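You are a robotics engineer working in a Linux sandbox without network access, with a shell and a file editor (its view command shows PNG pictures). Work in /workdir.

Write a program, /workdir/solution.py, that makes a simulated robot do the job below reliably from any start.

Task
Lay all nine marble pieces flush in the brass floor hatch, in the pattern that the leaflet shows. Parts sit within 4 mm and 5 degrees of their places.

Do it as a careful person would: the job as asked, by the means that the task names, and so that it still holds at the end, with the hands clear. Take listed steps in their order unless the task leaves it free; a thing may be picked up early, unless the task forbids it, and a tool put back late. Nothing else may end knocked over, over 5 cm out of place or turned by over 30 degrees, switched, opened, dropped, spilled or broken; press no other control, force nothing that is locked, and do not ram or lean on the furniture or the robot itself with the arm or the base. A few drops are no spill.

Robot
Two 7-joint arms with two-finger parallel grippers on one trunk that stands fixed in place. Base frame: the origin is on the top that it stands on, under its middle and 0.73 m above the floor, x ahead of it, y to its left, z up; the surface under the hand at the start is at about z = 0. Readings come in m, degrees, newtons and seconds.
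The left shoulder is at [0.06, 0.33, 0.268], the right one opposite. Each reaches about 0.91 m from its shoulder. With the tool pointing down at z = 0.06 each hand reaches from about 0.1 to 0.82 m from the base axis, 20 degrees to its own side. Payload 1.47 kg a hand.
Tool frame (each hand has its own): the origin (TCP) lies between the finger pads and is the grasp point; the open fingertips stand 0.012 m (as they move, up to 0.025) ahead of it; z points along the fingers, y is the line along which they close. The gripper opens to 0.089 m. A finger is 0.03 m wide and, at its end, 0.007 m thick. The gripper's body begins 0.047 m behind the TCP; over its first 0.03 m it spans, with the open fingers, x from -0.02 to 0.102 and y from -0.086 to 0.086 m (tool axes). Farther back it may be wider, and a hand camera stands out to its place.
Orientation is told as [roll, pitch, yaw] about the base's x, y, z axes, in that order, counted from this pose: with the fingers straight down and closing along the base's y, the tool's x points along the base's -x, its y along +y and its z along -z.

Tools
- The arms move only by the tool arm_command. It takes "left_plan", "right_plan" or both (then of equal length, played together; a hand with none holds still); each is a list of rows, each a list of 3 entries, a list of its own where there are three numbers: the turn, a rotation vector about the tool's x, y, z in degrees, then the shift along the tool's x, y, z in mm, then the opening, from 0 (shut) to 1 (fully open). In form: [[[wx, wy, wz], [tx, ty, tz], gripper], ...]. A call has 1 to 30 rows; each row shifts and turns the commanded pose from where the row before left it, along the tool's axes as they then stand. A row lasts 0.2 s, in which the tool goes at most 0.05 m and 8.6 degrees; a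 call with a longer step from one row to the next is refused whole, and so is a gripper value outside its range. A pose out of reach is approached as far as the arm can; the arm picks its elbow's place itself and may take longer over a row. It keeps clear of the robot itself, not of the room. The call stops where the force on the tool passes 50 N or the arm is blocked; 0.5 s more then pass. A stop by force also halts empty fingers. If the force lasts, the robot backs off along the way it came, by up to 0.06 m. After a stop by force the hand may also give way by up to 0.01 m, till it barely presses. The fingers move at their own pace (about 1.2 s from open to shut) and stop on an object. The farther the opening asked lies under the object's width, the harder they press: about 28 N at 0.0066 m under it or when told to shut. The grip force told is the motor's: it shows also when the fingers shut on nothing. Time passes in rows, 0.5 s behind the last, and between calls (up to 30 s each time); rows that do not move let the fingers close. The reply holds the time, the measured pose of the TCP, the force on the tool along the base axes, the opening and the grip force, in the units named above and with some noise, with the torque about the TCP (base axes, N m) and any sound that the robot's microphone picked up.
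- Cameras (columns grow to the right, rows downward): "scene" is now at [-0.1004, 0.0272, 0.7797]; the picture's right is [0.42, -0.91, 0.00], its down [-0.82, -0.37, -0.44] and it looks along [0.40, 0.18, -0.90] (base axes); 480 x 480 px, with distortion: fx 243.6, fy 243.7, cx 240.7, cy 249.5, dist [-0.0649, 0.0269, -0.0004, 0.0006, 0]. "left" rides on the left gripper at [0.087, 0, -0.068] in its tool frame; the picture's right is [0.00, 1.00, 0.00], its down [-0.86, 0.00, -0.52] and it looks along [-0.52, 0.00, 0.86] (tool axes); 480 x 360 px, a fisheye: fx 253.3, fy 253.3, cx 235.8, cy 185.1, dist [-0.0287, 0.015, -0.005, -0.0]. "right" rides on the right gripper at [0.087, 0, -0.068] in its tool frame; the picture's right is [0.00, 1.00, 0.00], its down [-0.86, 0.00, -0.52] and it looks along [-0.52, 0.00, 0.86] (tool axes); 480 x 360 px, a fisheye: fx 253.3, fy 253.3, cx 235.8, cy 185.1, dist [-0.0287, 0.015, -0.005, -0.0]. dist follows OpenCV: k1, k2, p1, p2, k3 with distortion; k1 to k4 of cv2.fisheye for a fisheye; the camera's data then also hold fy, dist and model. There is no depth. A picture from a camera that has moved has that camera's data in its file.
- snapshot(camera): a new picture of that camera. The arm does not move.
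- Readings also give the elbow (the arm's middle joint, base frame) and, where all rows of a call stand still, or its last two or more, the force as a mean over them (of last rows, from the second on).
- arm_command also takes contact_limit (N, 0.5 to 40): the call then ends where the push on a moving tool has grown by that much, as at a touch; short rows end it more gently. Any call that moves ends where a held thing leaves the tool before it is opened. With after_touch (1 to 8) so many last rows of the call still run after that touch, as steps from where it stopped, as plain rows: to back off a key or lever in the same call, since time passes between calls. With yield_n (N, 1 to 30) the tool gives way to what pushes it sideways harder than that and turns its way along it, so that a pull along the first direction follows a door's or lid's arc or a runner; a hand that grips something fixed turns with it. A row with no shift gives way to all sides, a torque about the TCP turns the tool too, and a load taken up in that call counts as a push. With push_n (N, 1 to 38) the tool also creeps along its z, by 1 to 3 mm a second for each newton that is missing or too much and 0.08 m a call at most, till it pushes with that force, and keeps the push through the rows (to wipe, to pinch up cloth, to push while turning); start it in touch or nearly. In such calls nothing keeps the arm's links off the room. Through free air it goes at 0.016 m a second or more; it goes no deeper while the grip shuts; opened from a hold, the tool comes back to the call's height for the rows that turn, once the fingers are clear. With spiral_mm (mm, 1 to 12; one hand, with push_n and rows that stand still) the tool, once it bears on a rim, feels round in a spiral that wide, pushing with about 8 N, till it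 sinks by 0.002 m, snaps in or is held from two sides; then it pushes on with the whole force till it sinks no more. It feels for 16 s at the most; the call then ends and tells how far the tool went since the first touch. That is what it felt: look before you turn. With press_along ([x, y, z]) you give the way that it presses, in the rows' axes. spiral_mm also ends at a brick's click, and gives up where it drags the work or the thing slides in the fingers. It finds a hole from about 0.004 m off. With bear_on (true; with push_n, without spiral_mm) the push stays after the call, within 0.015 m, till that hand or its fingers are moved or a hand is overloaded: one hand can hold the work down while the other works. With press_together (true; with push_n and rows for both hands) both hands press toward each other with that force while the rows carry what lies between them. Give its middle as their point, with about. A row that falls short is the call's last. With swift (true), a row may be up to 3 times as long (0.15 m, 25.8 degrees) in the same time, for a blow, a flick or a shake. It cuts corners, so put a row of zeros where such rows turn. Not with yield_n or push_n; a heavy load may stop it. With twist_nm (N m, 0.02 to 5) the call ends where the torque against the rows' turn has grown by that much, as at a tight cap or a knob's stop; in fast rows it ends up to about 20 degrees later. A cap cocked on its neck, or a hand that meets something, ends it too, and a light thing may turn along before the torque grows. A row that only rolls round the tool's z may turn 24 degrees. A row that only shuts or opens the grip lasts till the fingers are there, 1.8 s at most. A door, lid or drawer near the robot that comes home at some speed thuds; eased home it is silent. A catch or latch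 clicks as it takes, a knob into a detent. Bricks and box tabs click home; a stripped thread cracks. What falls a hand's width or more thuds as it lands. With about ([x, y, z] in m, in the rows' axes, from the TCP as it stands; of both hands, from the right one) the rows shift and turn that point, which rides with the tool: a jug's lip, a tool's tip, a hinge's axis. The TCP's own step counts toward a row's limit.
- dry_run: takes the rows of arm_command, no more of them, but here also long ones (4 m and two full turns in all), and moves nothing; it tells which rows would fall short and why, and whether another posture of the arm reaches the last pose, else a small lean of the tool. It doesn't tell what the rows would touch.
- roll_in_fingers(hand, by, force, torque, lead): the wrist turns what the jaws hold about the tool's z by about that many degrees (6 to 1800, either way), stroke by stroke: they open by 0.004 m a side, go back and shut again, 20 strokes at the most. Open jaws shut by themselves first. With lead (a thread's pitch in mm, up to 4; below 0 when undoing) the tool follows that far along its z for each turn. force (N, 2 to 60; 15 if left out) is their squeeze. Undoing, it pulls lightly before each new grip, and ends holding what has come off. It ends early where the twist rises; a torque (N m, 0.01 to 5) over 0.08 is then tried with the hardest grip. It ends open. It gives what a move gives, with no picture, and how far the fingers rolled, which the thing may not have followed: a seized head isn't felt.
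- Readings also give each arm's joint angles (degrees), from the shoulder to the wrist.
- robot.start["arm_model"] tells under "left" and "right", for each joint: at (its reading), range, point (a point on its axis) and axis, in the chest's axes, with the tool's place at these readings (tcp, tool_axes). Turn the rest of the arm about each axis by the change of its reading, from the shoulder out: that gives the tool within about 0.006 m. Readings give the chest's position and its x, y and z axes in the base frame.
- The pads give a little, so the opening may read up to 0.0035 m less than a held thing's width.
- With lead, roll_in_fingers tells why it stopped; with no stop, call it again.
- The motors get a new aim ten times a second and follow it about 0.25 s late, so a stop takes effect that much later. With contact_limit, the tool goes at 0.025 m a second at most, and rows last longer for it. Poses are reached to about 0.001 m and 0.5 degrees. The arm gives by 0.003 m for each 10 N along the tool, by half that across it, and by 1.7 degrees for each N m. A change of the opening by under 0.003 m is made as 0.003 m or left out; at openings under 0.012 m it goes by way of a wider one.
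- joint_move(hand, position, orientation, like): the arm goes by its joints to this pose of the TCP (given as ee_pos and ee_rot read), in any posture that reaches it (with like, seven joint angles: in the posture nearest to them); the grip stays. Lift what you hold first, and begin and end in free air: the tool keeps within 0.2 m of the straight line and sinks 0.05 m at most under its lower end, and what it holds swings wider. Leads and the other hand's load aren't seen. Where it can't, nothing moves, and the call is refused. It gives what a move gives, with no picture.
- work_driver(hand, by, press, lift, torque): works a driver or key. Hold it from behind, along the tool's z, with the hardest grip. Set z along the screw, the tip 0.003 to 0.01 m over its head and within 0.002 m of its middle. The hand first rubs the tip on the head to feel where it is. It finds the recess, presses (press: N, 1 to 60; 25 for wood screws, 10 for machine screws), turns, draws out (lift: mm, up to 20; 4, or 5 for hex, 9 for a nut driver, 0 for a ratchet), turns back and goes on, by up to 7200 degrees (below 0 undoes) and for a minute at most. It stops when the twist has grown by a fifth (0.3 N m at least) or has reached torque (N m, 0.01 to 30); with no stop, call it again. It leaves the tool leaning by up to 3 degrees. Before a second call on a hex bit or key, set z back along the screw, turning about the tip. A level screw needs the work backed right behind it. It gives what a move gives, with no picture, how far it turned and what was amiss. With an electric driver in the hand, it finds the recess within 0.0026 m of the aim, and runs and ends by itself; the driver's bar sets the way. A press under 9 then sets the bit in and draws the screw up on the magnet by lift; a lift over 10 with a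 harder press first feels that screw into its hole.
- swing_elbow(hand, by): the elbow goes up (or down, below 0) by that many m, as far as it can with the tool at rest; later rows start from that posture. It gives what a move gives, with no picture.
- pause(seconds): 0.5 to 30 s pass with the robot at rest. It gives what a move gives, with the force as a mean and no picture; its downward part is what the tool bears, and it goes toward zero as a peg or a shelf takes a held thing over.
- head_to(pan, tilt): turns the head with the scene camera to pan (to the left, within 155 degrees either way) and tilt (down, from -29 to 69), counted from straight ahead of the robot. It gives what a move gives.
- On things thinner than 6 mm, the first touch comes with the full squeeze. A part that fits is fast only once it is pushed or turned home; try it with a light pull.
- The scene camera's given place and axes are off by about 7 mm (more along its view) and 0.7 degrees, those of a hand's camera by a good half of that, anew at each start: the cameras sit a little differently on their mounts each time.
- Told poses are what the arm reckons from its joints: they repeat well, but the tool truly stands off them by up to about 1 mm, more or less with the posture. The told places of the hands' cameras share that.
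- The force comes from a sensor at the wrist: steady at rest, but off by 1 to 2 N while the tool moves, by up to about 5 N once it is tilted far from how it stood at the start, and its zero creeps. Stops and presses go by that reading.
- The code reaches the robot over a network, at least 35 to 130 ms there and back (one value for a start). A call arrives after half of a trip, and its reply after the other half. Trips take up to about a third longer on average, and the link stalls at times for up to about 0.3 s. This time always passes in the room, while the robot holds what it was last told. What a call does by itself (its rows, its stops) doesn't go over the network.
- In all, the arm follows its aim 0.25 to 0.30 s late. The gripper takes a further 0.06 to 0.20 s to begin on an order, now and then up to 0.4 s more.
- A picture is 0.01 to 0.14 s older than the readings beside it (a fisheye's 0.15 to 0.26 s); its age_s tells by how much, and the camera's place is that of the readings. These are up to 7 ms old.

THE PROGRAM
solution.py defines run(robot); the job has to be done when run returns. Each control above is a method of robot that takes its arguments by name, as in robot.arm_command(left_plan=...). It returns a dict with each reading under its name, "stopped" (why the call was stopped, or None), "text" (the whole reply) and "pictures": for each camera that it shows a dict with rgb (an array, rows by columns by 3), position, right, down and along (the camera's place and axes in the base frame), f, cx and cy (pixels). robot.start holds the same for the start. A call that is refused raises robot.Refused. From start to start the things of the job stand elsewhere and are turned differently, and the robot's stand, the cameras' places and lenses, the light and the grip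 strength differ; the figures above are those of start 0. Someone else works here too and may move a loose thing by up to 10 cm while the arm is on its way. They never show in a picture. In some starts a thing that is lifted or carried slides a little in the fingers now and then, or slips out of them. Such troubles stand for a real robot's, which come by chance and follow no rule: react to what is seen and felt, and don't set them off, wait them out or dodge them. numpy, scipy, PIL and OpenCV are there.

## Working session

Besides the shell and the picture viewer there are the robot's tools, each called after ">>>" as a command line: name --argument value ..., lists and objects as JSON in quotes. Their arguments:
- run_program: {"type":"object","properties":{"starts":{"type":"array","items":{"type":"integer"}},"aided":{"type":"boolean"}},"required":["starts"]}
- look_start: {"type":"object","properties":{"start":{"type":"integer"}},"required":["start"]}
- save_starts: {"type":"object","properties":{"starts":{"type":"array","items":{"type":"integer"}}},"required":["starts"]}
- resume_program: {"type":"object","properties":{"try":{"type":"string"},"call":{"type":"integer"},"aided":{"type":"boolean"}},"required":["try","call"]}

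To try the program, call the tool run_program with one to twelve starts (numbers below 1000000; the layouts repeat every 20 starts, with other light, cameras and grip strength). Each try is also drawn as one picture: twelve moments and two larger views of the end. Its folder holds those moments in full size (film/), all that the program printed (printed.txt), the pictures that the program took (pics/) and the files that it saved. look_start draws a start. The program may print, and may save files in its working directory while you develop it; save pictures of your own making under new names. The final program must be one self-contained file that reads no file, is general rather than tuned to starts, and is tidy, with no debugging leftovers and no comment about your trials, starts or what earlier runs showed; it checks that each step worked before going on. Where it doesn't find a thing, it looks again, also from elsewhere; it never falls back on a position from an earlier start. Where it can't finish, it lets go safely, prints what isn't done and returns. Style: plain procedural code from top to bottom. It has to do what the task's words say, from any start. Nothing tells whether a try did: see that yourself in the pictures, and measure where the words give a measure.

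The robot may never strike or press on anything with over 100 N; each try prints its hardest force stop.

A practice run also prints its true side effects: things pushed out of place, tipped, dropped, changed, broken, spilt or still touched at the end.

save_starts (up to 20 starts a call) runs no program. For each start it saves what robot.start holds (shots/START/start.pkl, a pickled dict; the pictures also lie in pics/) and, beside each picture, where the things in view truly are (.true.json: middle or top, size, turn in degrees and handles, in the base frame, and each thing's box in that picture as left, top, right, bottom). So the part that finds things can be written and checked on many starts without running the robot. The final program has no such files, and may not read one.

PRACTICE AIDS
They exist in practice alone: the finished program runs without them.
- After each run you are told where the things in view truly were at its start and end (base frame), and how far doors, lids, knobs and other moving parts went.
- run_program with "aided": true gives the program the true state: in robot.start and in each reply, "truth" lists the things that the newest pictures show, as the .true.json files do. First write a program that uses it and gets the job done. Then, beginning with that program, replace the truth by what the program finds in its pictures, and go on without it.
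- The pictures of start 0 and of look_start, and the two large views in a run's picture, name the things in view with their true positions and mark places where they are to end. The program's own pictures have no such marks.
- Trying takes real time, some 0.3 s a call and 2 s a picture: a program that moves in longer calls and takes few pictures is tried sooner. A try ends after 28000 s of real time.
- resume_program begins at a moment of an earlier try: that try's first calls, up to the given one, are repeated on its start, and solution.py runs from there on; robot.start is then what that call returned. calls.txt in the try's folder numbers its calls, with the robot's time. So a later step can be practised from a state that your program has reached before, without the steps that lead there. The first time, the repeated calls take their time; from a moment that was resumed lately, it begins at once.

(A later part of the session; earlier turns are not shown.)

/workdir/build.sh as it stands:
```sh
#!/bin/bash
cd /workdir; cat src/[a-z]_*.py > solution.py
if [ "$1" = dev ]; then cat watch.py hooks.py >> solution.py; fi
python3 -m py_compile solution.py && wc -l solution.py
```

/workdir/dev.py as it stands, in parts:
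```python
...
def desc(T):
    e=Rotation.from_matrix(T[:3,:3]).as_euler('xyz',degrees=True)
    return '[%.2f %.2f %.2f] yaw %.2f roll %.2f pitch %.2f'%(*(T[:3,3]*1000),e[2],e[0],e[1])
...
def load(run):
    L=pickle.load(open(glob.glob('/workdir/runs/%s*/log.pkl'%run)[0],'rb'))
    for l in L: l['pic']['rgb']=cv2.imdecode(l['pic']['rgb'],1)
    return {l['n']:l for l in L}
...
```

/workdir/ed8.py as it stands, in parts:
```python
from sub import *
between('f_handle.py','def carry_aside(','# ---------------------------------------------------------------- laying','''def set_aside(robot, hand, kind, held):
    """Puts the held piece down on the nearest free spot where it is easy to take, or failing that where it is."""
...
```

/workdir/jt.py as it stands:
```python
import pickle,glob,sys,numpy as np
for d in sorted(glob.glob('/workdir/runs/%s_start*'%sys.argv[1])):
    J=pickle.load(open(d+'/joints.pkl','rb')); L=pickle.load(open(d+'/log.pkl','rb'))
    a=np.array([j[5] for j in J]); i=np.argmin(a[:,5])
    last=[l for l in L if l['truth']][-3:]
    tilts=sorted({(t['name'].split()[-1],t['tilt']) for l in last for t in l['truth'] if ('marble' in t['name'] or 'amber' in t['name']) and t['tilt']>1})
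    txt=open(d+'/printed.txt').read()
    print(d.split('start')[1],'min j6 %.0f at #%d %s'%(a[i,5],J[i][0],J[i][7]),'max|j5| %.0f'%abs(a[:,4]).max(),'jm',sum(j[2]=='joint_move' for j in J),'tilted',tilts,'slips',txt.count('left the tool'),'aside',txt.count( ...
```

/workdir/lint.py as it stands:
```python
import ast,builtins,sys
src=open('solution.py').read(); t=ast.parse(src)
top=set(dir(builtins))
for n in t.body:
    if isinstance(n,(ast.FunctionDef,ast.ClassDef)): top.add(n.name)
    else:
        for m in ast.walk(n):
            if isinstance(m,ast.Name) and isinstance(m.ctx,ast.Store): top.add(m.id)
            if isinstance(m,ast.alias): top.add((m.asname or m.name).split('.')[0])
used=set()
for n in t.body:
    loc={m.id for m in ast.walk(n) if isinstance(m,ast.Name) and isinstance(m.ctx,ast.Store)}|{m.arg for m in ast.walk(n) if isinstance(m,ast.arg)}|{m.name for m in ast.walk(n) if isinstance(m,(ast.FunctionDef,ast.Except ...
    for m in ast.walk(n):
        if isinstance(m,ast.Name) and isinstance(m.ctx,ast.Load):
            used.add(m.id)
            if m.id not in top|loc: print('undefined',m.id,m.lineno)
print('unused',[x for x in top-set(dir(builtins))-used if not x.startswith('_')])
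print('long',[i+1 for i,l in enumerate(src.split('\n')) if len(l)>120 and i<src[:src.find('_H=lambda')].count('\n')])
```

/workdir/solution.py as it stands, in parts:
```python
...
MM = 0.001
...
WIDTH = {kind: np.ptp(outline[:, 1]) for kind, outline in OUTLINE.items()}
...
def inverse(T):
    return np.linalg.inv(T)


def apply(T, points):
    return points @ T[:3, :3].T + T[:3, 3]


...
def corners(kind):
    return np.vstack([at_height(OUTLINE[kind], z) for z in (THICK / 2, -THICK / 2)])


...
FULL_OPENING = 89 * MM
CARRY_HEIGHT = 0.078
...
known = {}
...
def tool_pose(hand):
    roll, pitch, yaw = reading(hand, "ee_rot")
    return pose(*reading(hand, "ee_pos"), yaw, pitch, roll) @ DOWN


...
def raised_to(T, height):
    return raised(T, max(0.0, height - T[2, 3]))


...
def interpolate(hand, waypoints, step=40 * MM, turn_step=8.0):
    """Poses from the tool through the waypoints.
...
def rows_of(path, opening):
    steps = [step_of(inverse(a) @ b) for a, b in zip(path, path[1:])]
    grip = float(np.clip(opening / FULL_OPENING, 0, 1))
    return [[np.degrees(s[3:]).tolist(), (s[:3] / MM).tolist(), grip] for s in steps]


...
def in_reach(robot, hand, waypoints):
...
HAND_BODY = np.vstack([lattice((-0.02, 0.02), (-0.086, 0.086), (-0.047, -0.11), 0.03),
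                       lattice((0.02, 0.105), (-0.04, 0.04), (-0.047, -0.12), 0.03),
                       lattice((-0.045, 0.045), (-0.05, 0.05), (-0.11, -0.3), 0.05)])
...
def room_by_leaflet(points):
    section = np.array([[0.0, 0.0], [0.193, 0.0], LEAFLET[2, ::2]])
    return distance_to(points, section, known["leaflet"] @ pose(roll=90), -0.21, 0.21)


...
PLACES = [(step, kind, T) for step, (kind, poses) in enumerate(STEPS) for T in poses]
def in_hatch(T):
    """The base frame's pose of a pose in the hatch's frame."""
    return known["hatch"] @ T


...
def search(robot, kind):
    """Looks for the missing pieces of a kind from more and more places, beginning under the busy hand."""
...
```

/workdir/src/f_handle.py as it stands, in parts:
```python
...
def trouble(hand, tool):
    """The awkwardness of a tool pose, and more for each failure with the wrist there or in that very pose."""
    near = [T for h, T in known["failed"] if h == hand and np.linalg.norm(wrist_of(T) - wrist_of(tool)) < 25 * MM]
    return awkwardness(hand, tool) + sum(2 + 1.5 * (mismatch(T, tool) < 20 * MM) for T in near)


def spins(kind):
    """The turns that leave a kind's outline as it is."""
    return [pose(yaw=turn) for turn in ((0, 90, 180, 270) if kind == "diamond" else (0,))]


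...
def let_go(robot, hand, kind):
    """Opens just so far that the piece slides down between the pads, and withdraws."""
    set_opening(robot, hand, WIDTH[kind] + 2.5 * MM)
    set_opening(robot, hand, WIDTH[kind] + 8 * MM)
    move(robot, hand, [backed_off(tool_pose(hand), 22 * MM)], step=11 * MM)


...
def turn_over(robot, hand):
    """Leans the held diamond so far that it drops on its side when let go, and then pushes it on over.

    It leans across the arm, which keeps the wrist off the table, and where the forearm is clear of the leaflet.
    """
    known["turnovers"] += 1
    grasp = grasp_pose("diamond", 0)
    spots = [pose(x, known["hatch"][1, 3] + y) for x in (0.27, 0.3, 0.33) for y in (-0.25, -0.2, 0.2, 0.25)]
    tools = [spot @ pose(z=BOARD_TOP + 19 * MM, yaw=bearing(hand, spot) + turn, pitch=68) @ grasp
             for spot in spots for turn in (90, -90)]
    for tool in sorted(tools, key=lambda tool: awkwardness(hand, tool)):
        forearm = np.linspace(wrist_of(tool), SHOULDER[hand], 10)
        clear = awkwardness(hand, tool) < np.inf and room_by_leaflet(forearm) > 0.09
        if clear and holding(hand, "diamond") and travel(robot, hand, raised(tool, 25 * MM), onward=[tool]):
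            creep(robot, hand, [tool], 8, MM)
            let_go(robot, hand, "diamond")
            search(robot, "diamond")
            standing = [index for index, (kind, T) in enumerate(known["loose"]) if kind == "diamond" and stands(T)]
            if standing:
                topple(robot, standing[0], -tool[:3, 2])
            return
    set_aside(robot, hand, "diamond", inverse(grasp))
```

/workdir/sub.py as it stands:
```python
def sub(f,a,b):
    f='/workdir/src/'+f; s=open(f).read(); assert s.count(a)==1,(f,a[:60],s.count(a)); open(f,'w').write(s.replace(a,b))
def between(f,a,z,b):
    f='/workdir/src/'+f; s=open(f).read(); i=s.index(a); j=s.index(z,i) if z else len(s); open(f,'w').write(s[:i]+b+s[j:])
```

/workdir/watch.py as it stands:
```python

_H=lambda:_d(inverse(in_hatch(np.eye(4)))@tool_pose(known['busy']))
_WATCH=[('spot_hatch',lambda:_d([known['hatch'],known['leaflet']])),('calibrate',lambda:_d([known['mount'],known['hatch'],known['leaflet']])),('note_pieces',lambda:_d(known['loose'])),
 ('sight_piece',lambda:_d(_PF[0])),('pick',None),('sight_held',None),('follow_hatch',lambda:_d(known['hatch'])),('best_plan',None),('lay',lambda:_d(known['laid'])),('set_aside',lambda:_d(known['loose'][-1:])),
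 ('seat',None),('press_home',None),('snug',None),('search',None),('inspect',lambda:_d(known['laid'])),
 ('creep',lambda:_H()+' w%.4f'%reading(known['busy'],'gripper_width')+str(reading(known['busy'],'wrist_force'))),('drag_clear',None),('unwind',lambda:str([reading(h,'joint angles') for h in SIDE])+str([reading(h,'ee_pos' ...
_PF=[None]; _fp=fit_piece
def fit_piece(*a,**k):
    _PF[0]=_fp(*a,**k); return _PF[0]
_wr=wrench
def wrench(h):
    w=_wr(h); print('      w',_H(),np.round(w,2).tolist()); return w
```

View /workdir/v/a.png

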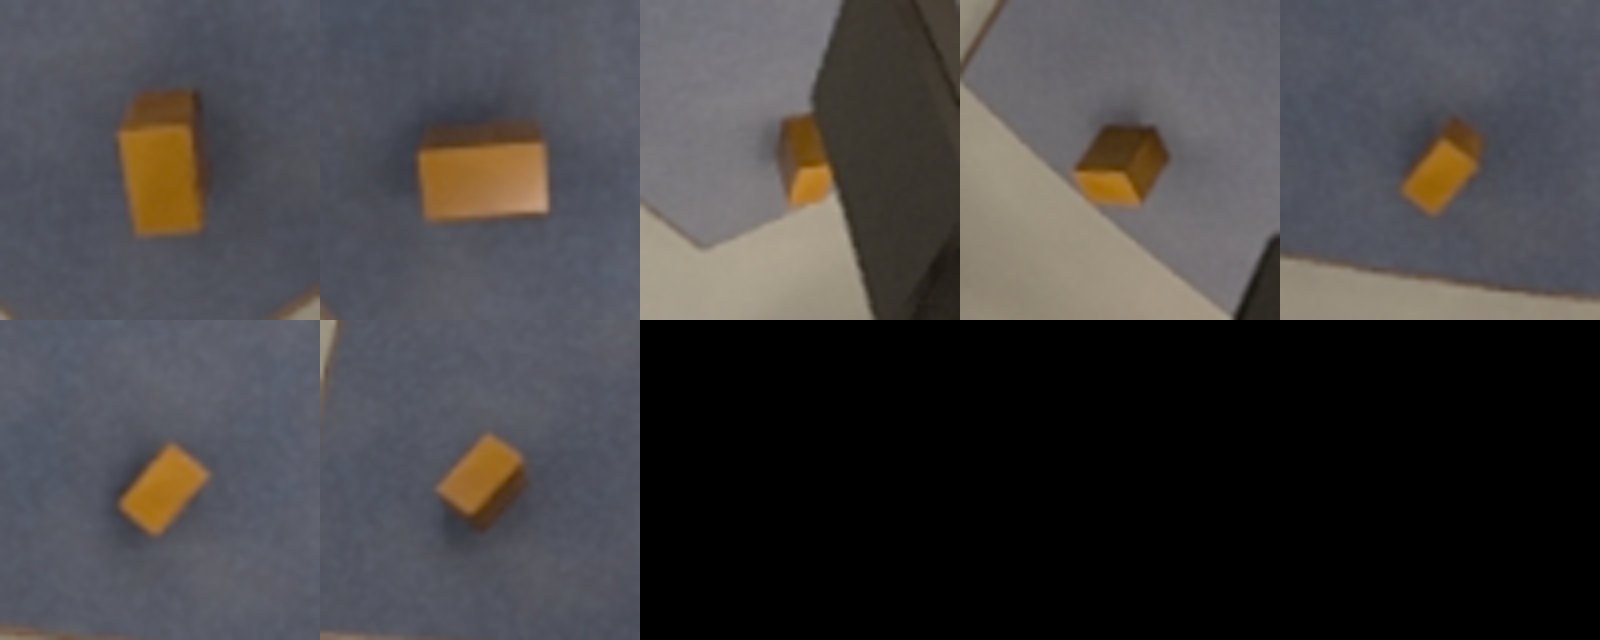

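```bash
cd /workdir && W=220 ./q 043 214 357 393 | grep -vE "^ *w " | cut -c1-200; python3 - <<'E'
from dev import *
L=load('043_start214')
print([(k,desc(T)) for k,T in L[421]['known']['doubted']])
E
```

```text
   #357 TRUTH [('diamond', (0.305, -0.043, 0.029), -97.0, 0)]
#357 sight_held (view357, diamond, [-0.2 0.0 23.4|y90.0 r0.2 p0.0]) -> [-0.5 0.5 24.2|y90.0 r-0.8 p-0.1] 
#357 upside_down (view357, [-0.2 0.0 23.4|y90.0 r0.2 p0.0]) -> True 
#361 creep (right, ([287.0 -90.9 35.9|y-39.7 r-0.0 p68.0]), 8, 0.001) -> True [-44.8 -267.7 14.1|y-37.8 r-0.5 p67.9] w0.0264[-0.2, -1.3, 0.1]
   #367 TRUTH [('diamond', (0.275, -0.082, 0.021), -140.0, 90)]
#370 note_pieces ((view367, view370), arr) -> None ((diamond, [275.7 -82.7 21.3|y48.8 r90.0 p0.0]))
#370 search (diamond) -> None 
#373 creep (right, ([275.7 -82.7 48.6|y-131.2]), 3, 0.002) -> True [-57.1 -258.9 26.0|y-128.6 r0.2 p0.2] w0.0000[0.2, -0.1, 0.3]
#374 touch (diamond, [275.7 -82.7 21.3|y48.8 r90.0 p0.0]) -> None 
#374 topple (0, [0.7137, -0.5918, 0.3746]) -> None 
#374 turn_over (right) -> None 
#374 advance () -> None ====================
   #377 TRUTH [('diamond', (0.342, -0.062, 0.021), -17.0, 90)]
#380 note_pieces ((view377, view380), arr) -> None ((diamond, [342.9 -62.6 21.2|y39.2 r90.0 p-0.0]))
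#380 search (diamond) -> None 
   #383 arm_command right [0.343, -0.0627, 0.0592] w 0.0 F [0.1, -0.1, 0.5] TOUCH
#383 creep (right, ([342.9 -62.6 48.5|y-140.8]), 3, 0.002) -> False [9.5 -235.8 37.2|y-138.5 r-0.1 p-0.1] w0.0000[0.1, -0.1, 0.5]
#383 touch (diamond, [342.9 -62.6 21.2|y39.2 r90.0 p-0.0]) -> right 
#384 creep (right, ([343.0 -62.7 65.2|y-140.8 r-0.1 p-0.1], [329.1 -45.7 65.2|y-140.8 r-0.1 p-0.1]), 4, 0.003) -> True [-4.7 -219.9 42.6|y-138.5 r0.0 p-0.1] w0.0000[-0.2, -0.3, 0.0]
#385 creep (right, ([329.1 -45.7 55.2|y-140.8 r-0.1 p-0.1])) -> True [-4.9 -219.5 33.9|y-138.5 r0.0 p-0.1] w0.0000[0.4, 0.0, 0.1]
#386 creep (right, ([349.5 -70.7 56.9|y-140.8 r0.0 p-0.1]), 6) -> True [16.8 -244.4 33.4|y-138.6 r-0.1 p-0.1] w0.0000[0.3, 0.0, 0.0]
#387 topple (0) -> None 
#387 advance () -> None ====================
   #390 TRUTH [('diamond', (0.354, -0.077, 0.016), -51.0, 180)]
#393 note_pieces ((view390, view393), arr) -> None ((diamond, [354.9 -76.8 16.1|y38.9]))
#393 search (diamond) -> None 
#393 best_plan ((0), (8)) -> (0, right, [0.0 0.0 23.9|y180.0], 8) 
[('diamond', '[275.68 -82.74 21.30] yaw 48.83 roll 90.00 pitch 0.00'), ('diamond', '[275.68 -82.74 21.30] yaw 48.83 roll 90.00 pitch 0.00')]
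```

```bash
cd /workdir && PYTHONPATH=. python3 - <<'E'
from sub import sub, between
sub('f_handle.py','''            let_go(robot, hand, "diamond")
            search(robot, "diamond")
''','''            let_go(robot, hand, "diamond")
            known["doubted"] = []
            search(robot, "diamond")
''')
E
cat > stress2.py <<'E'


# ---- stress test: drops pieces during the carry
MOST_TRIES = 70
_lay0 = lay
_left = [5]
def lay(robot, hand, kind, held, place):
    rng = np.random.default_rng(int(known["reading"]["time_s"] * 1000))
    if _left[0] > 0 and rng.random() < 0.42:
        T = PLACES[place][2]
        spin = min(spins(kind), key=lambda S: trouble(hand, in_hatch(T @ S) @ inverse(held)))
        over = raised_to(in_hatch(T @ spin) @ inverse(held), CARRY_HEIGHT)
        route = [raised_to(tool_pose(hand), CARRY_HEIGHT), over]
        path = interpolate(hand, route)
        body = np.vstack([HAND_BODY, apply(held, corners(kind))])
        if len(path) <= 29 and min(room_by_leaflet(apply(P, body)) for P in path) > 0.02 and in_reach(robot, hand, route):
            rows = rows_of(path + [path[-1]] * 2, known["opening"][hand])
            k = int(rng.uniform(0.15, 0.9) * (len(rows) - 3))
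            for r in rows[k:]: r[2] = (WIDTH[kind] + 10 * MM) / FULL_OPENING
            known["reading"] = robot.arm_command(**{hand + "_plan": rows})
            _left[0] -= 1
            print("DROP", kind, k, len(rows))
            return
    _lay0(robot, hand, kind, held, place)
E
./build.sh && python3 lint.py && cp solution.py clean_v44.py && cat src/[a-z]_*.py stress2.py watch.py hooks.py > solution.py && python3 -m py_compile solution.py
```

```text
1722 solution.py
unused ['run']
long []
```

>>> run_program --starts '[240,241,242,244,246,248,250,251,253,255,257,258]' --aided true

```text
start 240: the program ran to its end; ended at 716 s after 448 calls; force stops 0; side effects: none; picture: runs/044_start240/film.png
truly, at the start (base frame, m): floor hatch middle [0.324, 0.23, 0.011], turned -178.0 degrees; amber border strip middle [0.185, 0.489, 0.016], turned -101.0 degrees; white marble tile middle [0.172, 0.068, 0.016], turned -86.0 degrees; amber border strip middle [0.24, 0.479, 0.016], turned 79.0 degrees; black marble tile middle [0.343, -0.112, 0.015], turned 175.0 degrees; amber border strip middle [0.295, 0.469, 0.016], turned -101.0 degrees; white marble tile middle [0.357, 0.019, 0.016], turned -15.0 degrees; amber border strip middle [0.367, 0.461, 0.016], turned -88.0 degrees; black marble tile middle [0.148, -0.054, 0.014], turned 2.0 degrees; amber diamond middle [0.243, -0.012, 0.016], turned 94.0 degrees; leaflet middle [0.553, 0.169, 0.133], turned -92.0 degrees; blue parts board middle [0.255, -0.005, 0.004], turned -90.0 degrees; blue parts board middle [0.268, 0.474, 0.004], turned -101.0 degrees
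truly, at the end (base frame, m): floor hatch middle [0.324, 0.23, 0.011], turned -178.0 degrees; amber border strip middle [0.321, 0.293, 0.014], turned -178.0 degrees; white marble tile middle [0.297, 0.255, 0.014], turned 92.0 degrees; amber border strip middle [0.261, 0.227, 0.014], turned -88.0 degrees; black marble tile middle [0.3, 0.203, 0.014], turned -177.0 degrees; amber border strip middle [0.387, 0.233, 0.014], turned 92.0 degrees; white marble tile middle [0.351, 0.205, 0.014], turned -88.0 degrees; amber border strip middle [0.327, 0.167, 0.014], turned 2.0 degrees; black marble tile middle [0.348, 0.256, 0.014], turned 2.0 degrees; amber diamond middle [0.324, 0.229, 0.014], turned 136.0 degrees; blue parts board middle [0.268, 0.474, 0.004], turned -101.0 degrees; yellow napkin middle [0.237, 0.842, 0.023], its own corners [[0.224, 0.852, 0.007], [0.273, 0.777, 0.005], [0.242, 0.806, 0.046], [0.25, 0.894, 0.005]], 15% lying open; white linen tub middle [0.25, 0.845, 0.015], turned -90.0 degrees

start 241: the program ran to its end; ended at 826 s after 497 calls; force stops 1, the hardest at 50 N; side effects: none; picture: runs/044_start241/film.png
truly, at the start (base frame, m): floor hatch middle [0.302, 0.162, 0.011], turned 176.0 degrees; amber border strip middle [0.23, 0.367, 0.016], turned -90.0 degrees; white marble tile middle [0.222, 0.013, 0.016], turned 115.0 degrees; amber border strip middle [0.286, 0.367, 0.016], turned 90.0 degrees; black marble tile middle [0.34, -0.109, 0.016], turned 135.0 degrees; amber border strip middle [0.342, 0.366, 0.016], turned -90.0 degrees; white marble tile middle [0.389, -0.013, 0.016], turned -71.0 degrees; amber border strip middle [0.398, 0.366, 0.016], turned -90.0 degrees; black marble tile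 middle [0.191, -0.139, 0.013], turned -99.0 degrees; amber diamond middle [0.282, -0.019, 0.016], turned 169.0 degrees; leaflet middle [0.568, 0.114, 0.133], turned -87.0 degrees; blue parts board middle [0.31, -0.044, 0.004], turned -91.0 degrees; blue parts board middle [0.314, 0.366, 0.004], turned -90.0 degrees
truly, at the end (base frame, m): floor hatch middle [0.302, 0.162, 0.011], turned 176.0 degrees; amber border strip middle [0.298, 0.099, 0.014], turned -4.0 degrees; white marble tile middle [0.278, 0.189, 0.014], turned 86.0 degrees; amber border strip middle [0.239, 0.165, 0.014], turned -94.0 degrees; black marble tile middle [0.328, 0.186, 0.014], turned -4.0 degrees; amber border strip middle [0.365, 0.158, 0.014], turned 86.0 degrees; white marble tile middle [0.326, 0.134, 0.014], turned -94.0 degrees; amber border strip middle [0.307, 0.224, 0.014], turned 176.0 degrees; black marble tile middle [0.274, 0.137, 0.014], turned 176.0 degrees; amber diamond middle [0.302, 0.161, 0.014], turned 41.0 degrees; yellow napkin middle [0.287, 0.792, 0.023], its own corners [[0.274, 0.802, 0.007], [0.323, 0.727, 0.005], [0.292, 0.756, 0.046], [0.3, 0.844, 0.005]], 15% lying open; white linen tub middle [0.3, 0.795, 0.015], turned -90.0 degrees; blue parts board middle [0.314, 0.366, 0.004], turned -90.0 degrees

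start 242: the program ran to its end; ended at 1406 s after 829 calls; force stops 0; side effects: none; picture: runs/044_start242/film.png
truly, at the start (base frame, m): floor hatch middle [0.333, 0.165, 0.011], turned -99.0 degrees; amber border strip middle [0.231, 0.38, 0.016], turned -90.0 degrees; white marble tile middle [0.271, 0.025, 0.016], turned 104.0 degrees; amber border strip middle [0.286, 0.411, 0.016], turned 91.0 degrees; black marble tile middle [0.283, -0.135, 0.016], turned 161.0 degrees; amber border strip middle [0.343, 0.38, 0.016], turned -90.0 degrees; white marble tile middle [0.381, -0.012, 0.016], turned 150.0 degrees; amber border strip middle [0.399, 0.38, 0.016], turned -90.0 degrees; black marble tile middle [0.125, -0.147, 0.008], turned -74.0 degrees; amber diamond middle [0.305, -0.055, 0.016], turned -90.0 degrees; leaflet middle [0.573, 0.221, 0.133], turned -84.0 degrees; blue parts board middle [0.305, -0.055, 0.004], turned -90.0 degrees; blue parts board middle [0.315, 0.38, 0.004], turned -90.0 degrees
truly, at the end (base frame, m): floor hatch middle [0.333, 0.165, 0.011], turned -99.0 degrees; amber border strip middle [0.396, 0.156, 0.014], turned 81.0 degrees; white marble tile middle [0.311, 0.194, 0.014], turned 81.0 degrees; amber border strip middle [0.271, 0.175, 0.014], turned -99.0 degrees; black marble tile middle [0.363, 0.186, 0.014], turned -9.0 degrees; amber border strip middle [0.324, 0.102, 0.014], turned -9.0 degrees; white marble tile middle [0.355, 0.135, 0.014], turned -99.0 degrees; amber border strip middle [0.344, 0.227, 0.014], turned 171.0 degrees; black marble tile middle [0.303, 0.143, 0.014], turned 171.0 degrees; amber diamond middle [0.333, 0.166, 0.014], turned 37.0 degrees; yellow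 napkin middle [0.287, 0.792, 0.023], its own corners [[0.274, 0.802, 0.007], [0.323, 0.727, 0.005], [0.292, 0.756, 0.046], [0.3, 0.844, 0.005]], 15% lying open; blue parts board middle [0.315, 0.38, 0.004], turned -90.0 degrees; white linen tub middle [0.3, 0.795, 0.015], turned -90.0 degrees

start 244: the program ran to its end; ended at 835 s after 510 calls; force stops 0; side effects: none; picture: runs/044_start244/film.png
truly, at the start (base frame, m): floor hatch middle [0.3, 0.215, 0.011], turned -90.0 degrees; amber border strip middle [0.22, 0.458, 0.016], turned -96.0 degrees; white marble tile middle [0.238, 0.022, 0.016], turned 26.0 degrees; amber border strip middle [0.276, 0.452, 0.016], turned 84.0 degrees; black marble tile middle [0.348, -0.095, 0.016], turned -179.0 degrees; amber border strip middle [0.404, 0.519, 0.016], turned 20.0 degrees; white marble tile middle [0.377, -0.008, 0.016], turned -36.0 degrees; amber border strip middle [0.428, 0.378, 0.008], turned 76.0 degrees; black marble tile middle [0.222, -0.116, 0.013], turned 150.0 degrees; amber diamond middle [0.311, -0.008, 0.016], turned -96.0 degrees; leaflet middle [0.603, 0.173, 0.133], turned -93.0 degrees; blue parts board middle [0.311, -0.008, 0.004], turned -96.0 degrees; blue parts board middle [0.303, 0.449, 0.004], turned -96.0 degrees
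truly, at the end (base frame, m): floor hatch middle [0.3, 0.215, 0.011], turned -90.0 degrees; amber border strip middle [0.363, 0.215, 0.014], turned 90.0 degrees; white marble tile middle [0.274, 0.241, 0.014], turned 90.0 degrees; amber border strip middle [0.237, 0.215, 0.014], turned -90.0 degrees; black marble tile middle [0.274, 0.189, 0.014], turned -180.0 degrees; amber border strip middle [0.3, 0.278, 0.014], turned -180.0 degrees; white marble tile middle [0.326, 0.189, 0.014], turned -90.0 degrees; amber border strip middle [0.3, 0.152, 0.014], turned 0.0 degrees; black marble tile middle [0.326, 0.241, 0.014], turned 0.0 degrees; amber diamond middle [0.301, 0.214, 0.014], turned -46.0 degrees; blue parts board middle [0.303, 0.449, 0.004], turned -96.0 degrees; yellow napkin middle [0.287, 0.842, 0.023], its own corners [[0.274, 0.852, 0.007], [0.323, 0.777, 0.005], [0.292, 0.806, 0.046], [0.3, 0.894, 0.005]], 15% lying open; white linen tub middle [0.3, 0.845, 0.015], turned -90.0 degrees

start 246: the program ran to its end; ended at 741 s after 455 calls; force stops 0; side effects: none; picture: runs/044_start246/film.png
truly, at the start (base frame, m): floor hatch middle [0.358, 0.168, 0.011], turned -90.0 degrees; amber border strip middle [0.23, 0.423, 0.016], turned -92.0 degrees; white marble tile middle [0.24, 0.016, 0.016], turned 5.0 degrees; amber border strip middle [0.285, 0.421, 0.016], turned 88.0 degrees; black marble tile middle [0.415, -0.1, 0.015], turned 71.0 degrees; amber border strip middle [0.341, 0.418, 0.016], turned -92.0 degrees; white marble tile middle [0.376, -0.011, 0.016], turned 14.0 degrees; amber border strip middle [0.411, 0.38, 0.016], turned -118.0 degrees; black marble tile middle [0.221, -0.155, 0.015],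 turned 128.0 degrees; amber diamond middle [0.305, -0.038, 0.016], turned -85.0 degrees; leaflet middle [0.597, 0.128, 0.133], turned -89.0 degrees; blue parts board middle [0.305, -0.038, 0.004], turned -85.0 degrees; blue parts board middle [0.313, 0.42, 0.004], turned -92.0 degrees
truly, at the end (base frame, m): floor hatch middle [0.358, 0.168, 0.011], turned -90.0 degrees; amber border strip middle [0.357, 0.104, 0.014], turned 0.0 degrees; white marble tile middle [0.331, 0.193, 0.014], turned 90.0 degrees; amber border strip middle [0.294, 0.167, 0.014], turned -90.0 degrees; black marble tile middle [0.332, 0.141, 0.014], turned -180.0 degrees; amber border strip middle [0.421, 0.167, 0.014], turned 90.0 degrees; white marble tile middle [0.384, 0.142, 0.014], turned -90.0 degrees; amber border strip middle [0.357, 0.231, 0.014], turned -180.0 degrees; black marble tile middle [0.382, 0.193, 0.014], turned 0.0 degrees; amber diamond middle [0.357, 0.168, 0.014], turned -134.0 degrees; blue parts board middle [0.313, 0.42, 0.004], turned -92.0 degrees; yellow napkin middle [0.287, 0.792, 0.023], its own corners [[0.274, 0.802, 0.007], [0.323, 0.727, 0.005], [0.292, 0.756, 0.046], [0.3, 0.844, 0.005]], 15% lying open; white linen tub middle [0.3, 0.795, 0.015], turned -90.0 degrees

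start 248: the program ran to its end; ended at 1009 s after 594 calls; force stops 0; side effects: none; picture: runs/044_start248/film.png
truly, at the start (base frame, m): floor hatch middle [0.269, 0.119, 0.011], turned 176.0 degrees; amber border strip middle [0.181, 0.33, 0.016], turned -90.0 degrees; white marble tile middle [0.209, -0.023, 0.016], turned 125.0 degrees; amber border strip middle [0.237, 0.33, 0.016], turned 90.0 degrees; black marble tile middle [0.348, -0.146, 0.016], turned -142.0 degrees; amber border strip middle [0.293, 0.33, 0.016], turned -90.0 degrees; white marble tile middle [0.361, -0.019, 0.015], turned -113.0 degrees; amber border strip middle [0.349, 0.33, 0.016], turned -90.0 degrees; black marble tile middle [0.166, -0.152, 0.016], turned -63.0 degrees; amber diamond middle [0.255, -0.105, 0.016], turned -90.0 degrees; leaflet middle [0.522, 0.165, 0.133], turned -90.0 degrees; blue parts board middle [0.255, -0.105, 0.004], turned -90.0 degrees; blue parts board middle [0.265, 0.33, 0.004], turned -90.0 degrees
truly, at the end (base frame, m): floor hatch middle [0.269, 0.119, 0.011], turned 176.0 degrees; amber border strip middle [0.265, 0.056, 0.014], turned -4.0 degrees; white marble tile middle [0.245, 0.147, 0.014], turned 86.0 degrees; amber border strip middle [0.274, 0.182, 0.014], turned 176.0 degrees; black marble tile middle [0.296, 0.143, 0.014], turned -4.0 degrees; amber border strip middle [0.206, 0.123, 0.014], turned -94.0 degrees; white marble tile middle [0.294, 0.092, 0.014], turned -94.0 degrees; amber border strip middle [0.332, 0.115, 0.014], turned 86.0 degrees; black marble tile middle [0.241, 0.096, 0.014], turned 176.0 degrees; amber diamond middle [0.27, 0.119, 0.014], turned 41.0 degrees; yellow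 napkin middle [0.237, 0.742, 0.023], its own corners [[0.224, 0.752, 0.007], [0.273, 0.677, 0.005], [0.242, 0.706, 0.046], [0.25, 0.794, 0.005]], 15% lying open; white linen tub middle [0.25, 0.745, 0.015], turned -90.0 degrees; blue parts board middle [0.265, 0.33, 0.004], turned -90.0 degrees

start 250: the program ran to its end; ended at 575 s after 361 calls; force stops 0; side effects: none; picture: runs/044_start250/film.png
truly, at the start (base frame, m): floor hatch middle [0.359, 0.173, 0.011], turned 90.0 degrees; amber border strip middle [0.222, 0.428, 0.016], turned 69.0 degrees; white marble tile middle [0.291, 0.028, 0.016], turned -150.0 degrees; amber border strip middle [0.281, 0.393, 0.016], turned 87.0 degrees; black marble tile middle [0.405, -0.114, 0.016], turned 105.0 degrees; amber border strip middle [0.361, 0.386, 0.016], turned -97.0 degrees; white marble tile middle [0.394, 0.002, 0.016], turned 71.0 degrees; amber border strip middle [0.417, 0.473, 0.016], turned 88.0 degrees; black marble tile middle [0.108, -0.171, 0.008], turned 126.0 degrees; amber diamond middle [0.305, -0.055, 0.016], turned -90.0 degrees; leaflet middle [0.578, 0.232, 0.133], turned -86.0 degrees; blue parts board middle [0.305, -0.055, 0.004], turned -90.0 degrees; blue parts board middle [0.309, 0.391, 0.004], turned -93.0 degrees
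truly, at the end (base frame, m): floor hatch middle [0.359, 0.173, 0.011], turned 90.0 degrees; amber border strip middle [0.36, 0.11, 0.014], turned 0.0 degrees; white marble tile middle [0.333, 0.199, 0.014], turned 90.0 degrees; amber border strip middle [0.296, 0.173, 0.014], turned -90.0 degrees; black marble tile middle [0.333, 0.147, 0.014], turned -180.0 degrees; amber border strip middle [0.422, 0.173, 0.014], turned 90.0 degrees; white marble tile middle [0.386, 0.148, 0.014], turned -90.0 degrees; amber border strip middle [0.359, 0.237, 0.014], turned -180.0 degrees; black marble tile middle [0.385, 0.199, 0.014], turned 0.0 degrees; amber diamond middle [0.359, 0.174, 0.014], turned 135.0 degrees; yellow napkin middle [0.287, 0.792, 0.023], its own corners [[0.274, 0.802, 0.007], [0.323, 0.727, 0.005], [0.292, 0.756, 0.046], [0.3, 0.844, 0.005]], 15% lying open; blue parts board middle [0.309, 0.391, 0.004], turned -93.0 degrees; white linen tub middle [0.3, 0.795, 0.015], turned -90.0 degrees

start 251: the program ran to its end; ended at 973 s after 594 calls; force stops 0; side effects: none; picture: runs/044_start251/film.png
truly, at the start (base frame, m): floor hatch middle [0.311, 0.159, 0.011], turned 80.0 degrees; amber border strip middle [0.208, 0.345, 0.016], turned -101.0 degrees; white marble tile middle [0.283, 0.007, 0.016], turned 122.0 degrees; amber border strip middle [0.287, 0.38, 0.016], turned 90.0 degrees; black marble tile middle [0.401, -0.154, 0.016], turned -1.0 degrees; amber border strip middle [0.343, 0.38, 0.016], turned -90.0 degrees; white marble tile middle [0.368, -0.025, 0.016], turned -85.0 degrees; amber border strip middle [0.399, 0.38, 0.016], turned -90.0 degrees; black marble tile middle [0.187, -0.151, 0.012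], turned -177.0 degrees; amber diamond middle [0.212, 0.005, 0.016], turned 80.0 degrees; leaflet middle [0.59, 0.226, 0.133], turned -86.0 degrees; blue parts board middle [0.304, -0.056, 0.004], turned -89.0 degrees; blue parts board middle [0.315, 0.38, 0.004], turned -90.0 degrees
truly, at the end (base frame, m): floor hatch middle [0.311, 0.159, 0.011], turned 80.0 degrees; amber border strip middle [0.323, 0.221, 0.014], turned 170.0 degrees; white marble tile middle [0.291, 0.19, 0.014], turned 80.0 degrees; amber border strip middle [0.249, 0.171, 0.014], turned -100.0 degrees; black marble tile middle [0.281, 0.14, 0.014], turned 170.0 degrees; amber border strip middle [0.373, 0.148, 0.014], turned -100.0 degrees; white marble tile middle [0.332, 0.129, 0.014], turned -100.0 degrees; amber border strip middle [0.299, 0.097, 0.014], turned -10.0 degrees; black marble tile middle [0.341, 0.18, 0.014], turned -11.0 degrees; amber diamond middle [0.312, 0.161, 0.014], turned -54.0 degrees; yellow napkin middle [0.287, 0.792, 0.023], its own corners [[0.274, 0.802, 0.007], [0.323, 0.727, 0.005], [0.292, 0.756, 0.046], [0.3, 0.844, 0.005]], 15% lying open; blue parts board middle [0.315, 0.38, 0.004], turned -90.0 degrees; white linen tub middle [0.3, 0.795, 0.015], turned -90.0 degrees

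start 253: the program ran to its end; ended at 939 s after 570 calls; force stops 0; side effects: none; picture: runs/044_start253/film.png
truly, at the start (base frame, m): floor hatch middle [0.331, 0.058, 0.011], turned -92.0 degrees; amber border strip middle [0.213, 0.26, 0.016], turned 54.0 degrees; white marble tile middle [0.227, -0.117, 0.016], turned -56.0 degrees; amber border strip middle [0.295, 0.292, 0.016], turned 85.0 degrees; black marble tile middle [0.365, -0.266, 0.016], turned 30.0 degrees; amber border strip middle [0.351, 0.287, 0.016], turned -95.0 degrees; white marble tile middle [0.401, -0.099, 0.016], turned -25.0 degrees; amber border strip middle [0.428, 0.333, 0.016], turned -104.0 degrees; black marble tile middle [0.217, -0.304, 0.008], turned -51.0 degrees; amber diamond middle [0.312, -0.163, 0.016], turned -98.0 degrees; leaflet middle [0.596, 0.067, 0.133], turned -91.0 degrees; blue parts board middle [0.312, -0.163, 0.004], turned -98.0 degrees; blue parts board middle [0.323, 0.289, 0.004], turned -95.0 degrees
truly, at the end (base frame, m): floor hatch middle [0.331, 0.058, 0.011], turned -92.0 degrees; amber border strip middle [0.33, -0.005, 0.014], turned -2.0 degrees; white marble tile middle [0.356, 0.032, 0.014], turned -92.0 degrees; amber border strip middle [0.333, 0.121, 0.014], turned 178.0 degrees; black marble tile middle [0.304, 0.033, 0.014], turned 178.0 degrees; amber border strip middle [0.268, 0.06, 0.014], turned -92.0 degrees; white marble tile middle [0.306, 0.085, 0.014], turned 88.0 degrees; amber border strip middle [0.394, 0.057, 0.014], turned 88.0 degrees; black marble tile middle [0.358, 0.083, 0.014], turned -2.0 degrees; amber diamond middle [0.332, 0.059, 0.014], turned 43.0 degrees; yellow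 napkin middle [0.287, 0.692, 0.023], its own corners [[0.274, 0.702, 0.007], [0.323, 0.627, 0.005], [0.292, 0.656, 0.046], [0.3, 0.744, 0.005]], 15% lying open; white linen tub middle [0.3, 0.695, 0.015], turned -90.0 degrees; blue parts board middle [0.323, 0.289, 0.004], turned -95.0 degrees

start 255: the program ran to its end; ended at 971 s after 562 calls; force stops 0; side effects: none; picture: runs/044_start255/film.png
truly, at the start (base frame, m): floor hatch middle [0.3, 0.215, 0.011], turned -90.0 degrees; amber border strip middle [0.2, 0.485, 0.015], turned 110.0 degrees; white marble tile middle [0.228, 0.014, 0.016], turned 63.0 degrees; amber border strip middle [0.287, 0.43, 0.016], turned 90.0 degrees; black marble tile middle [0.389, -0.054, 0.016], turned 43.0 degrees; amber border strip middle [0.343, 0.43, 0.016], turned -90.0 degrees; white marble tile middle [0.399, 0.073, 0.016], turned -148.0 degrees; amber border strip middle [0.421, 0.377, 0.016], turned 98.0 degrees; black marble tile middle [0.205, -0.094, 0.015], turned 80.0 degrees; amber diamond middle [0.294, -0.007, 0.016], turned 152.0 degrees; leaflet middle [0.598, 0.21, 0.133], turned -85.0 degrees; blue parts board middle [0.304, 0.003, 0.004], turned -95.0 degrees; blue parts board middle [0.315, 0.43, 0.004], turned -90.0 degrees
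truly, at the end (base frame, m): floor hatch middle [0.3, 0.215, 0.011], turned -90.0 degrees; amber border strip middle [0.299, 0.278, 0.014], turned 180.0 degrees; white marble tile middle [0.274, 0.24, 0.014], turned 90.0 degrees; amber border strip middle [0.237, 0.214, 0.014], turned -90.0 degrees; black marble tile middle [0.274, 0.189, 0.014], turned 180.0 degrees; amber border strip middle [0.363, 0.215, 0.014], turned 90.0 degrees; white marble tile middle [0.326, 0.188, 0.014], turned -90.0 degrees; amber border strip middle [0.3, 0.152, 0.014], turned 0.0 degrees; black marble tile middle [0.325, 0.239, 0.014], turned 0.0 degrees; amber diamond middle [0.301, 0.215, 0.014], turned -46.0 degrees; blue parts board middle [0.316, 0.429, 0.004], turned -90.0 degrees; yellow napkin middle [0.287, 0.842, 0.023], its own corners [[0.274, 0.852, 0.007], [0.323, 0.777, 0.005], [0.292, 0.806, 0.046], [0.3, 0.894, 0.005]], 15% lying open; white linen tub middle [0.3, 0.845, 0.015], turned -90.0 degrees

start 257: the program ran to its end; ended at 775 s after 486 calls; force stops 0; side effects: none; picture: runs/044_start257/film.png
truly, at the start (base frame, m): floor hatch middle [0.324, 0.156, 0.011], turned -92.0 degrees; amber border strip middle [0.231, 0.411, 0.016], turned -98.0 degrees; white marble tile middle [0.244, -0.014, 0.016], turned 40.0 degrees; amber border strip middle [0.282, 0.358, 0.016], turned 77.0 degrees; black marble tile middle [0.403, -0.106, 0.016], turned -124.0 degrees; amber border strip middle [0.342, 0.396, 0.016], turned -98.0 degrees; white marble tile middle [0.414, 0.001, 0.015], turned -94.0 degrees; amber border strip middle [0.416, 0.367, 0.016], turned 88.0 degrees; black marble tile middle [0.25, -0.214, 0.008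], turned -131.0 degrees; amber diamond middle [0.309, -0.048, 0.016], turned -90.0 degrees; leaflet middle [0.566, 0.129, 0.133], turned -86.0 degrees; blue parts board middle [0.309, -0.048, 0.004], turned -90.0 degrees; blue parts board middle [0.315, 0.4, 0.004], turned -98.0 degrees
truly, at the end (base frame, m): floor hatch middle [0.324, 0.156, 0.011], turned -92.0 degrees; amber border strip middle [0.321, 0.093, 0.014], turned -2.0 degrees; white marble tile middle [0.298, 0.183, 0.014], turned 88.0 degrees; amber border strip middle [0.261, 0.157, 0.014], turned -92.0 degrees; black marble tile middle [0.35, 0.18, 0.014], turned -1.0 degrees; amber border strip middle [0.387, 0.154, 0.014], turned 88.0 degrees; white marble tile middle [0.349, 0.129, 0.014], turned -92.0 degrees; amber border strip middle [0.326, 0.219, 0.014], turned 178.0 degrees; black marble tile middle [0.297, 0.13, 0.014], turned 178.0 degrees; amber diamond middle [0.325, 0.156, 0.014], turned 44.0 degrees; yellow napkin middle [0.287, 0.792, 0.023], its own corners [[0.274, 0.802, 0.007], [0.323, 0.727, 0.005], [0.292, 0.756, 0.046], [0.3, 0.844, 0.005]], 15% lying open; blue parts board middle [0.315, 0.4, 0.004], turned -98.0 degrees; white linen tub middle [0.3, 0.795, 0.015], turned -90.0 degrees

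start 258: the program ran to its end; ended at 1438 s after 852 calls; force stops 0; side effects: none; picture: runs/044_start258/film.png
truly, at the start (base frame, m): floor hatch middle [0.309, 0.133, 0.011], turned -94.0 degrees; amber border strip middle [0.231, 0.33, 0.016], turned -90.0 degrees; white marble tile middle [0.275, -0.017, 0.016], turned 41.0 degrees; amber border strip middle [0.287, 0.33, 0.016], turned 90.0 degrees; black marble tile middle [0.396, -0.205, 0.016], turned 37.0 degrees; amber border strip middle [0.343, 0.33, 0.016], turned -90.0 degrees; white marble tile middle [0.394, -0.014, 0.016], turned -99.0 degrees; amber border strip middle [0.42, 0.315, 0.016], turned -68.0 degrees; black marble tile middle [0.243, -0.2, 0.016], turned 113.0 degrees; amber diamond middle [0.305, -0.105, 0.016], turned -90.0 degrees; leaflet middle [0.598, 0.1, 0.133], turned -89.0 degrees; blue parts board middle [0.305, -0.105, 0.004], turned -90.0 degrees; blue parts board middle [0.315, 0.33, 0.004], turned -90.0 degrees
truly, at the end (base frame, m): floor hatch middle [0.308, 0.13, 0.011], turned -93.0 degrees; amber border strip middle [0.312, 0.193, 0.014], turned 177.0 degrees; white marble tile middle [0.333, 0.102, 0.014], turned -93.0 degrees; amber border strip middle [0.245, 0.132, 0.014], turned -93.0 degrees; black marble tile middle [0.335, 0.154, 0.014], turned -2.0 degrees; amber border strip middle [0.371, 0.126, 0.014], turned 87.0 degrees; white marble tile middle [0.283, 0.157, 0.014], turned 87.0 degrees; amber border strip middle [0.305, 0.067, 0.014], turned -3.0 degrees; black marble tile middle [0.28, 0.105, 0.014], turned 177.0 degrees; amber diamond middle [0.309, 0.129, 0.014], turned 42.0 degrees; yellow napkin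 middle [0.287, 0.742, 0.023], its own corners [[0.274, 0.752, 0.007], [0.323, 0.677, 0.005], [0.292, 0.706, 0.046], [0.3, 0.794, 0.005]], 15% lying open; white linen tub middle [0.3, 0.745, 0.015], turned -90.0 degrees; blue parts board middle [0.318, 0.333, 0.004], turned -90.0 degrees
```

```bash
cd /workdir && python3 jt.py 044; for d in runs/044_start*; do echo -n "$(grep -c DROP $d/printed.txt) "; done; echo; grep -n "force" runs/044_start241/printed.txt | grep -v "changed by as much" | cut -c1-260
```

```text
240 min j6 24 at #322 creep max|j5| 44 jm 0 tilted [] slips 0 aside 2 turn 0 short 0 refused 0
241 min j6 25 at #282 creep max|j5| 77 jm 0 tilted [] slips 0 aside 1 turn 0 short 0 refused 0
242 min j6 23 at #594 set_opening max|j5| 82 jm 3 tilted [] slips 1 aside 4 turn 0 short 0 refused 0
244 min j6 18 at #411 creep max|j5| 58 jm 0 tilted [] slips 0 aside 2 turn 0 short 0 refused 0
246 min j6 21 at #78 seat max|j5| 74 jm 1 tilted [] slips 3 aside 0 turn 0 short 0 refused 0
248 min j6 21 at #301 creep max|j5| 133 jm 2 tilted [] slips 1 aside 3 turn 1 short 0 refused 0
250 min j6 25 at #213 creep max|j5| 89 jm 0 tilted [] slips 0 aside 0 turn 0 short 0 refused 0
251 min j6 24 at #89 creep max|j5| 90 jm 1 tilted [('strip', 180)] slips 2 aside 4 turn 0 short 0 refused 0
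253 min j6 15 at #371 creep max|j5| 86 jm 0 tilted [] slips 2 aside 2 turn 0 short 0 refused 0
255 min j6 24 at #303 creep max|j5| 85 jm 1 tilted [] slips 1 aside 0 turn 0 short 0 refused 0
257 min j6 20 at #214 creep max|j5| 76 jm 0 tilted [] slips 0 aside 0 turn 0 short 0 refused 0
258 min j6 25 at #213 creep max|j5| 90 jm 3 tilted [] slips 2 aside 0 turn 0 short 0 refused 0
3 2 5 5 1 5 0 5 5 5 5 5 
130:   #205 arm_command left [0.3038, 0.2031, 0.039] w 0.0 F [0.2, 0.4, 0.3] stopped in row 8 (left hand): the force on the tool passed its limit at 50 N (the readings are from after the  []
```

```bash
cd /workdir && ls && ./q 044 241 195 210 | cut -c1-260
```

```text
__pycache__
boards.pkl
build.sh
cam.py
clean_v23.py
clean_v34.py
clean_v44.py
col.pkl
cs.py
dev.py
dia.pkl
dia2.pkl
dims.py
e1.py
e10.py
e2.py
e3.py
e4.py
e5.py
e6.py
e7.py
e8.py
e9.py
ed1.py
ed2.py
ed3.py
ed4.py
ed5.py
ed6.py
ed7.py
ed8.py
ev
ev025.py
feat.pkl
force.py
gaps.py
hat.pkl
hat2.pkl
held.pkl
hooks.py
insp.pkl
jt.py
lint.py
m025.py
m210.pkl
mkexp.py
off.py
old
p
pics
probe210.py
probe_base.py
q
runs
shots
sight_new.pkl
sight_old.pkl
solution.py
src
src_bak19
src_bak21
src_bak23
src_bak25
src_bak27
src_bak29
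src_bak34
start0
stress.py
stress2.py
sub.py
t1.py
t10.py
t107.py
t11.py
t12.py
t13.py
t14.py
t15.py
t2.py
t20.py
t21.py
t22.py
t23.py
t24.py
t25.py
t26.py
t27.py
t28.py
t29.py
t3.py
t30.py
t31.py
t32.py
t33.py
t34.py
t35.py
t36.out
t36.py
t37.py
t38.py
t39.py
t4.py
t40.py
t41.py
t41b.py
t42.py
t43.py
t44.py
t45.py
t46.py
t47.py
t48.py
t49.py
t5.py
t50.py
t51.py
t52.py
t53.py
t54.py
t55.py
t56.py
t6.py
t60.py
t61.py
t62.py
t63.py
t7.py
t8.py
t9.py
tv
tv2
v
va.py
vb.py
vc.py
vd.py
watch.py
#199 creep (left, ([305.5 221.3 64.2|y176.7], [305.5 221.3 54.2|y176.7]), 4, 0.003) -> True [0.6 60.6 31.8|y-179.0 r0.0 p0.2] w0.0000[0.5, 0.3, -0.2]
   #200 arm_command left [0.3063, 0.2208, 0.0469] w 0.0 F [0.4, 0.1, 0.0] TOUCH
#200 creep (left, ([305.5 221.3 42.7|y176.7]), 10) -> False [0.9 60.1 24.9|y-179.0 r0.0 p0.2] w0.0000[0.4, 0.1, 0.0]
#201 press_home (left, 2) -> True 
#204 creep (left, ([303.3 193.3 39.2|y175.7]), 4, 0.003) -> True [-0.2 32.6 17.6|y-180.0 r0.0 p0.1] w0.0000[0.8, 0.5, 0.1]
   #205 arm_command left [0.3038, 0.2031, 0.039] w 0.0 F [0.2, 0.4, 0.3] the force on the tool passed its limit at 50 N (the readings are from after the  []
#205 creep (left, ([304.2 205.3 39.2|y175.7]), 6) -> False [-0.3 42.3 17.0|y-180.0 r0.0 p0.1] w0.0000[0.2, 0.4, 0.3]
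#206 creep (left, ([304.2 205.3 39.2|y175.7]), 6) -> True [0.1 43.6 17.5|y-180.0 r0.0 p0.1] w0.0000[0.6, -0.8, 0.5]
#207 snug (left, 2) -> True 
#207 lay (left, strip, [0.2 0.0 23.1|y0.0 r0.0 p-0.2], 2) -> None (1, 0, 2)
#207 advance () -> None ====================
#207 best_plan ((5), (3)) -> (5, left, [-30.0 0.0 23.9|y0.0], 3) 
   #208 dry left hand would fall short: row 10 (row 10: the arm would meet the robot's body; short by 0.009 m and 0.0 degrees; another posture of the arm reaches the last pose)
```

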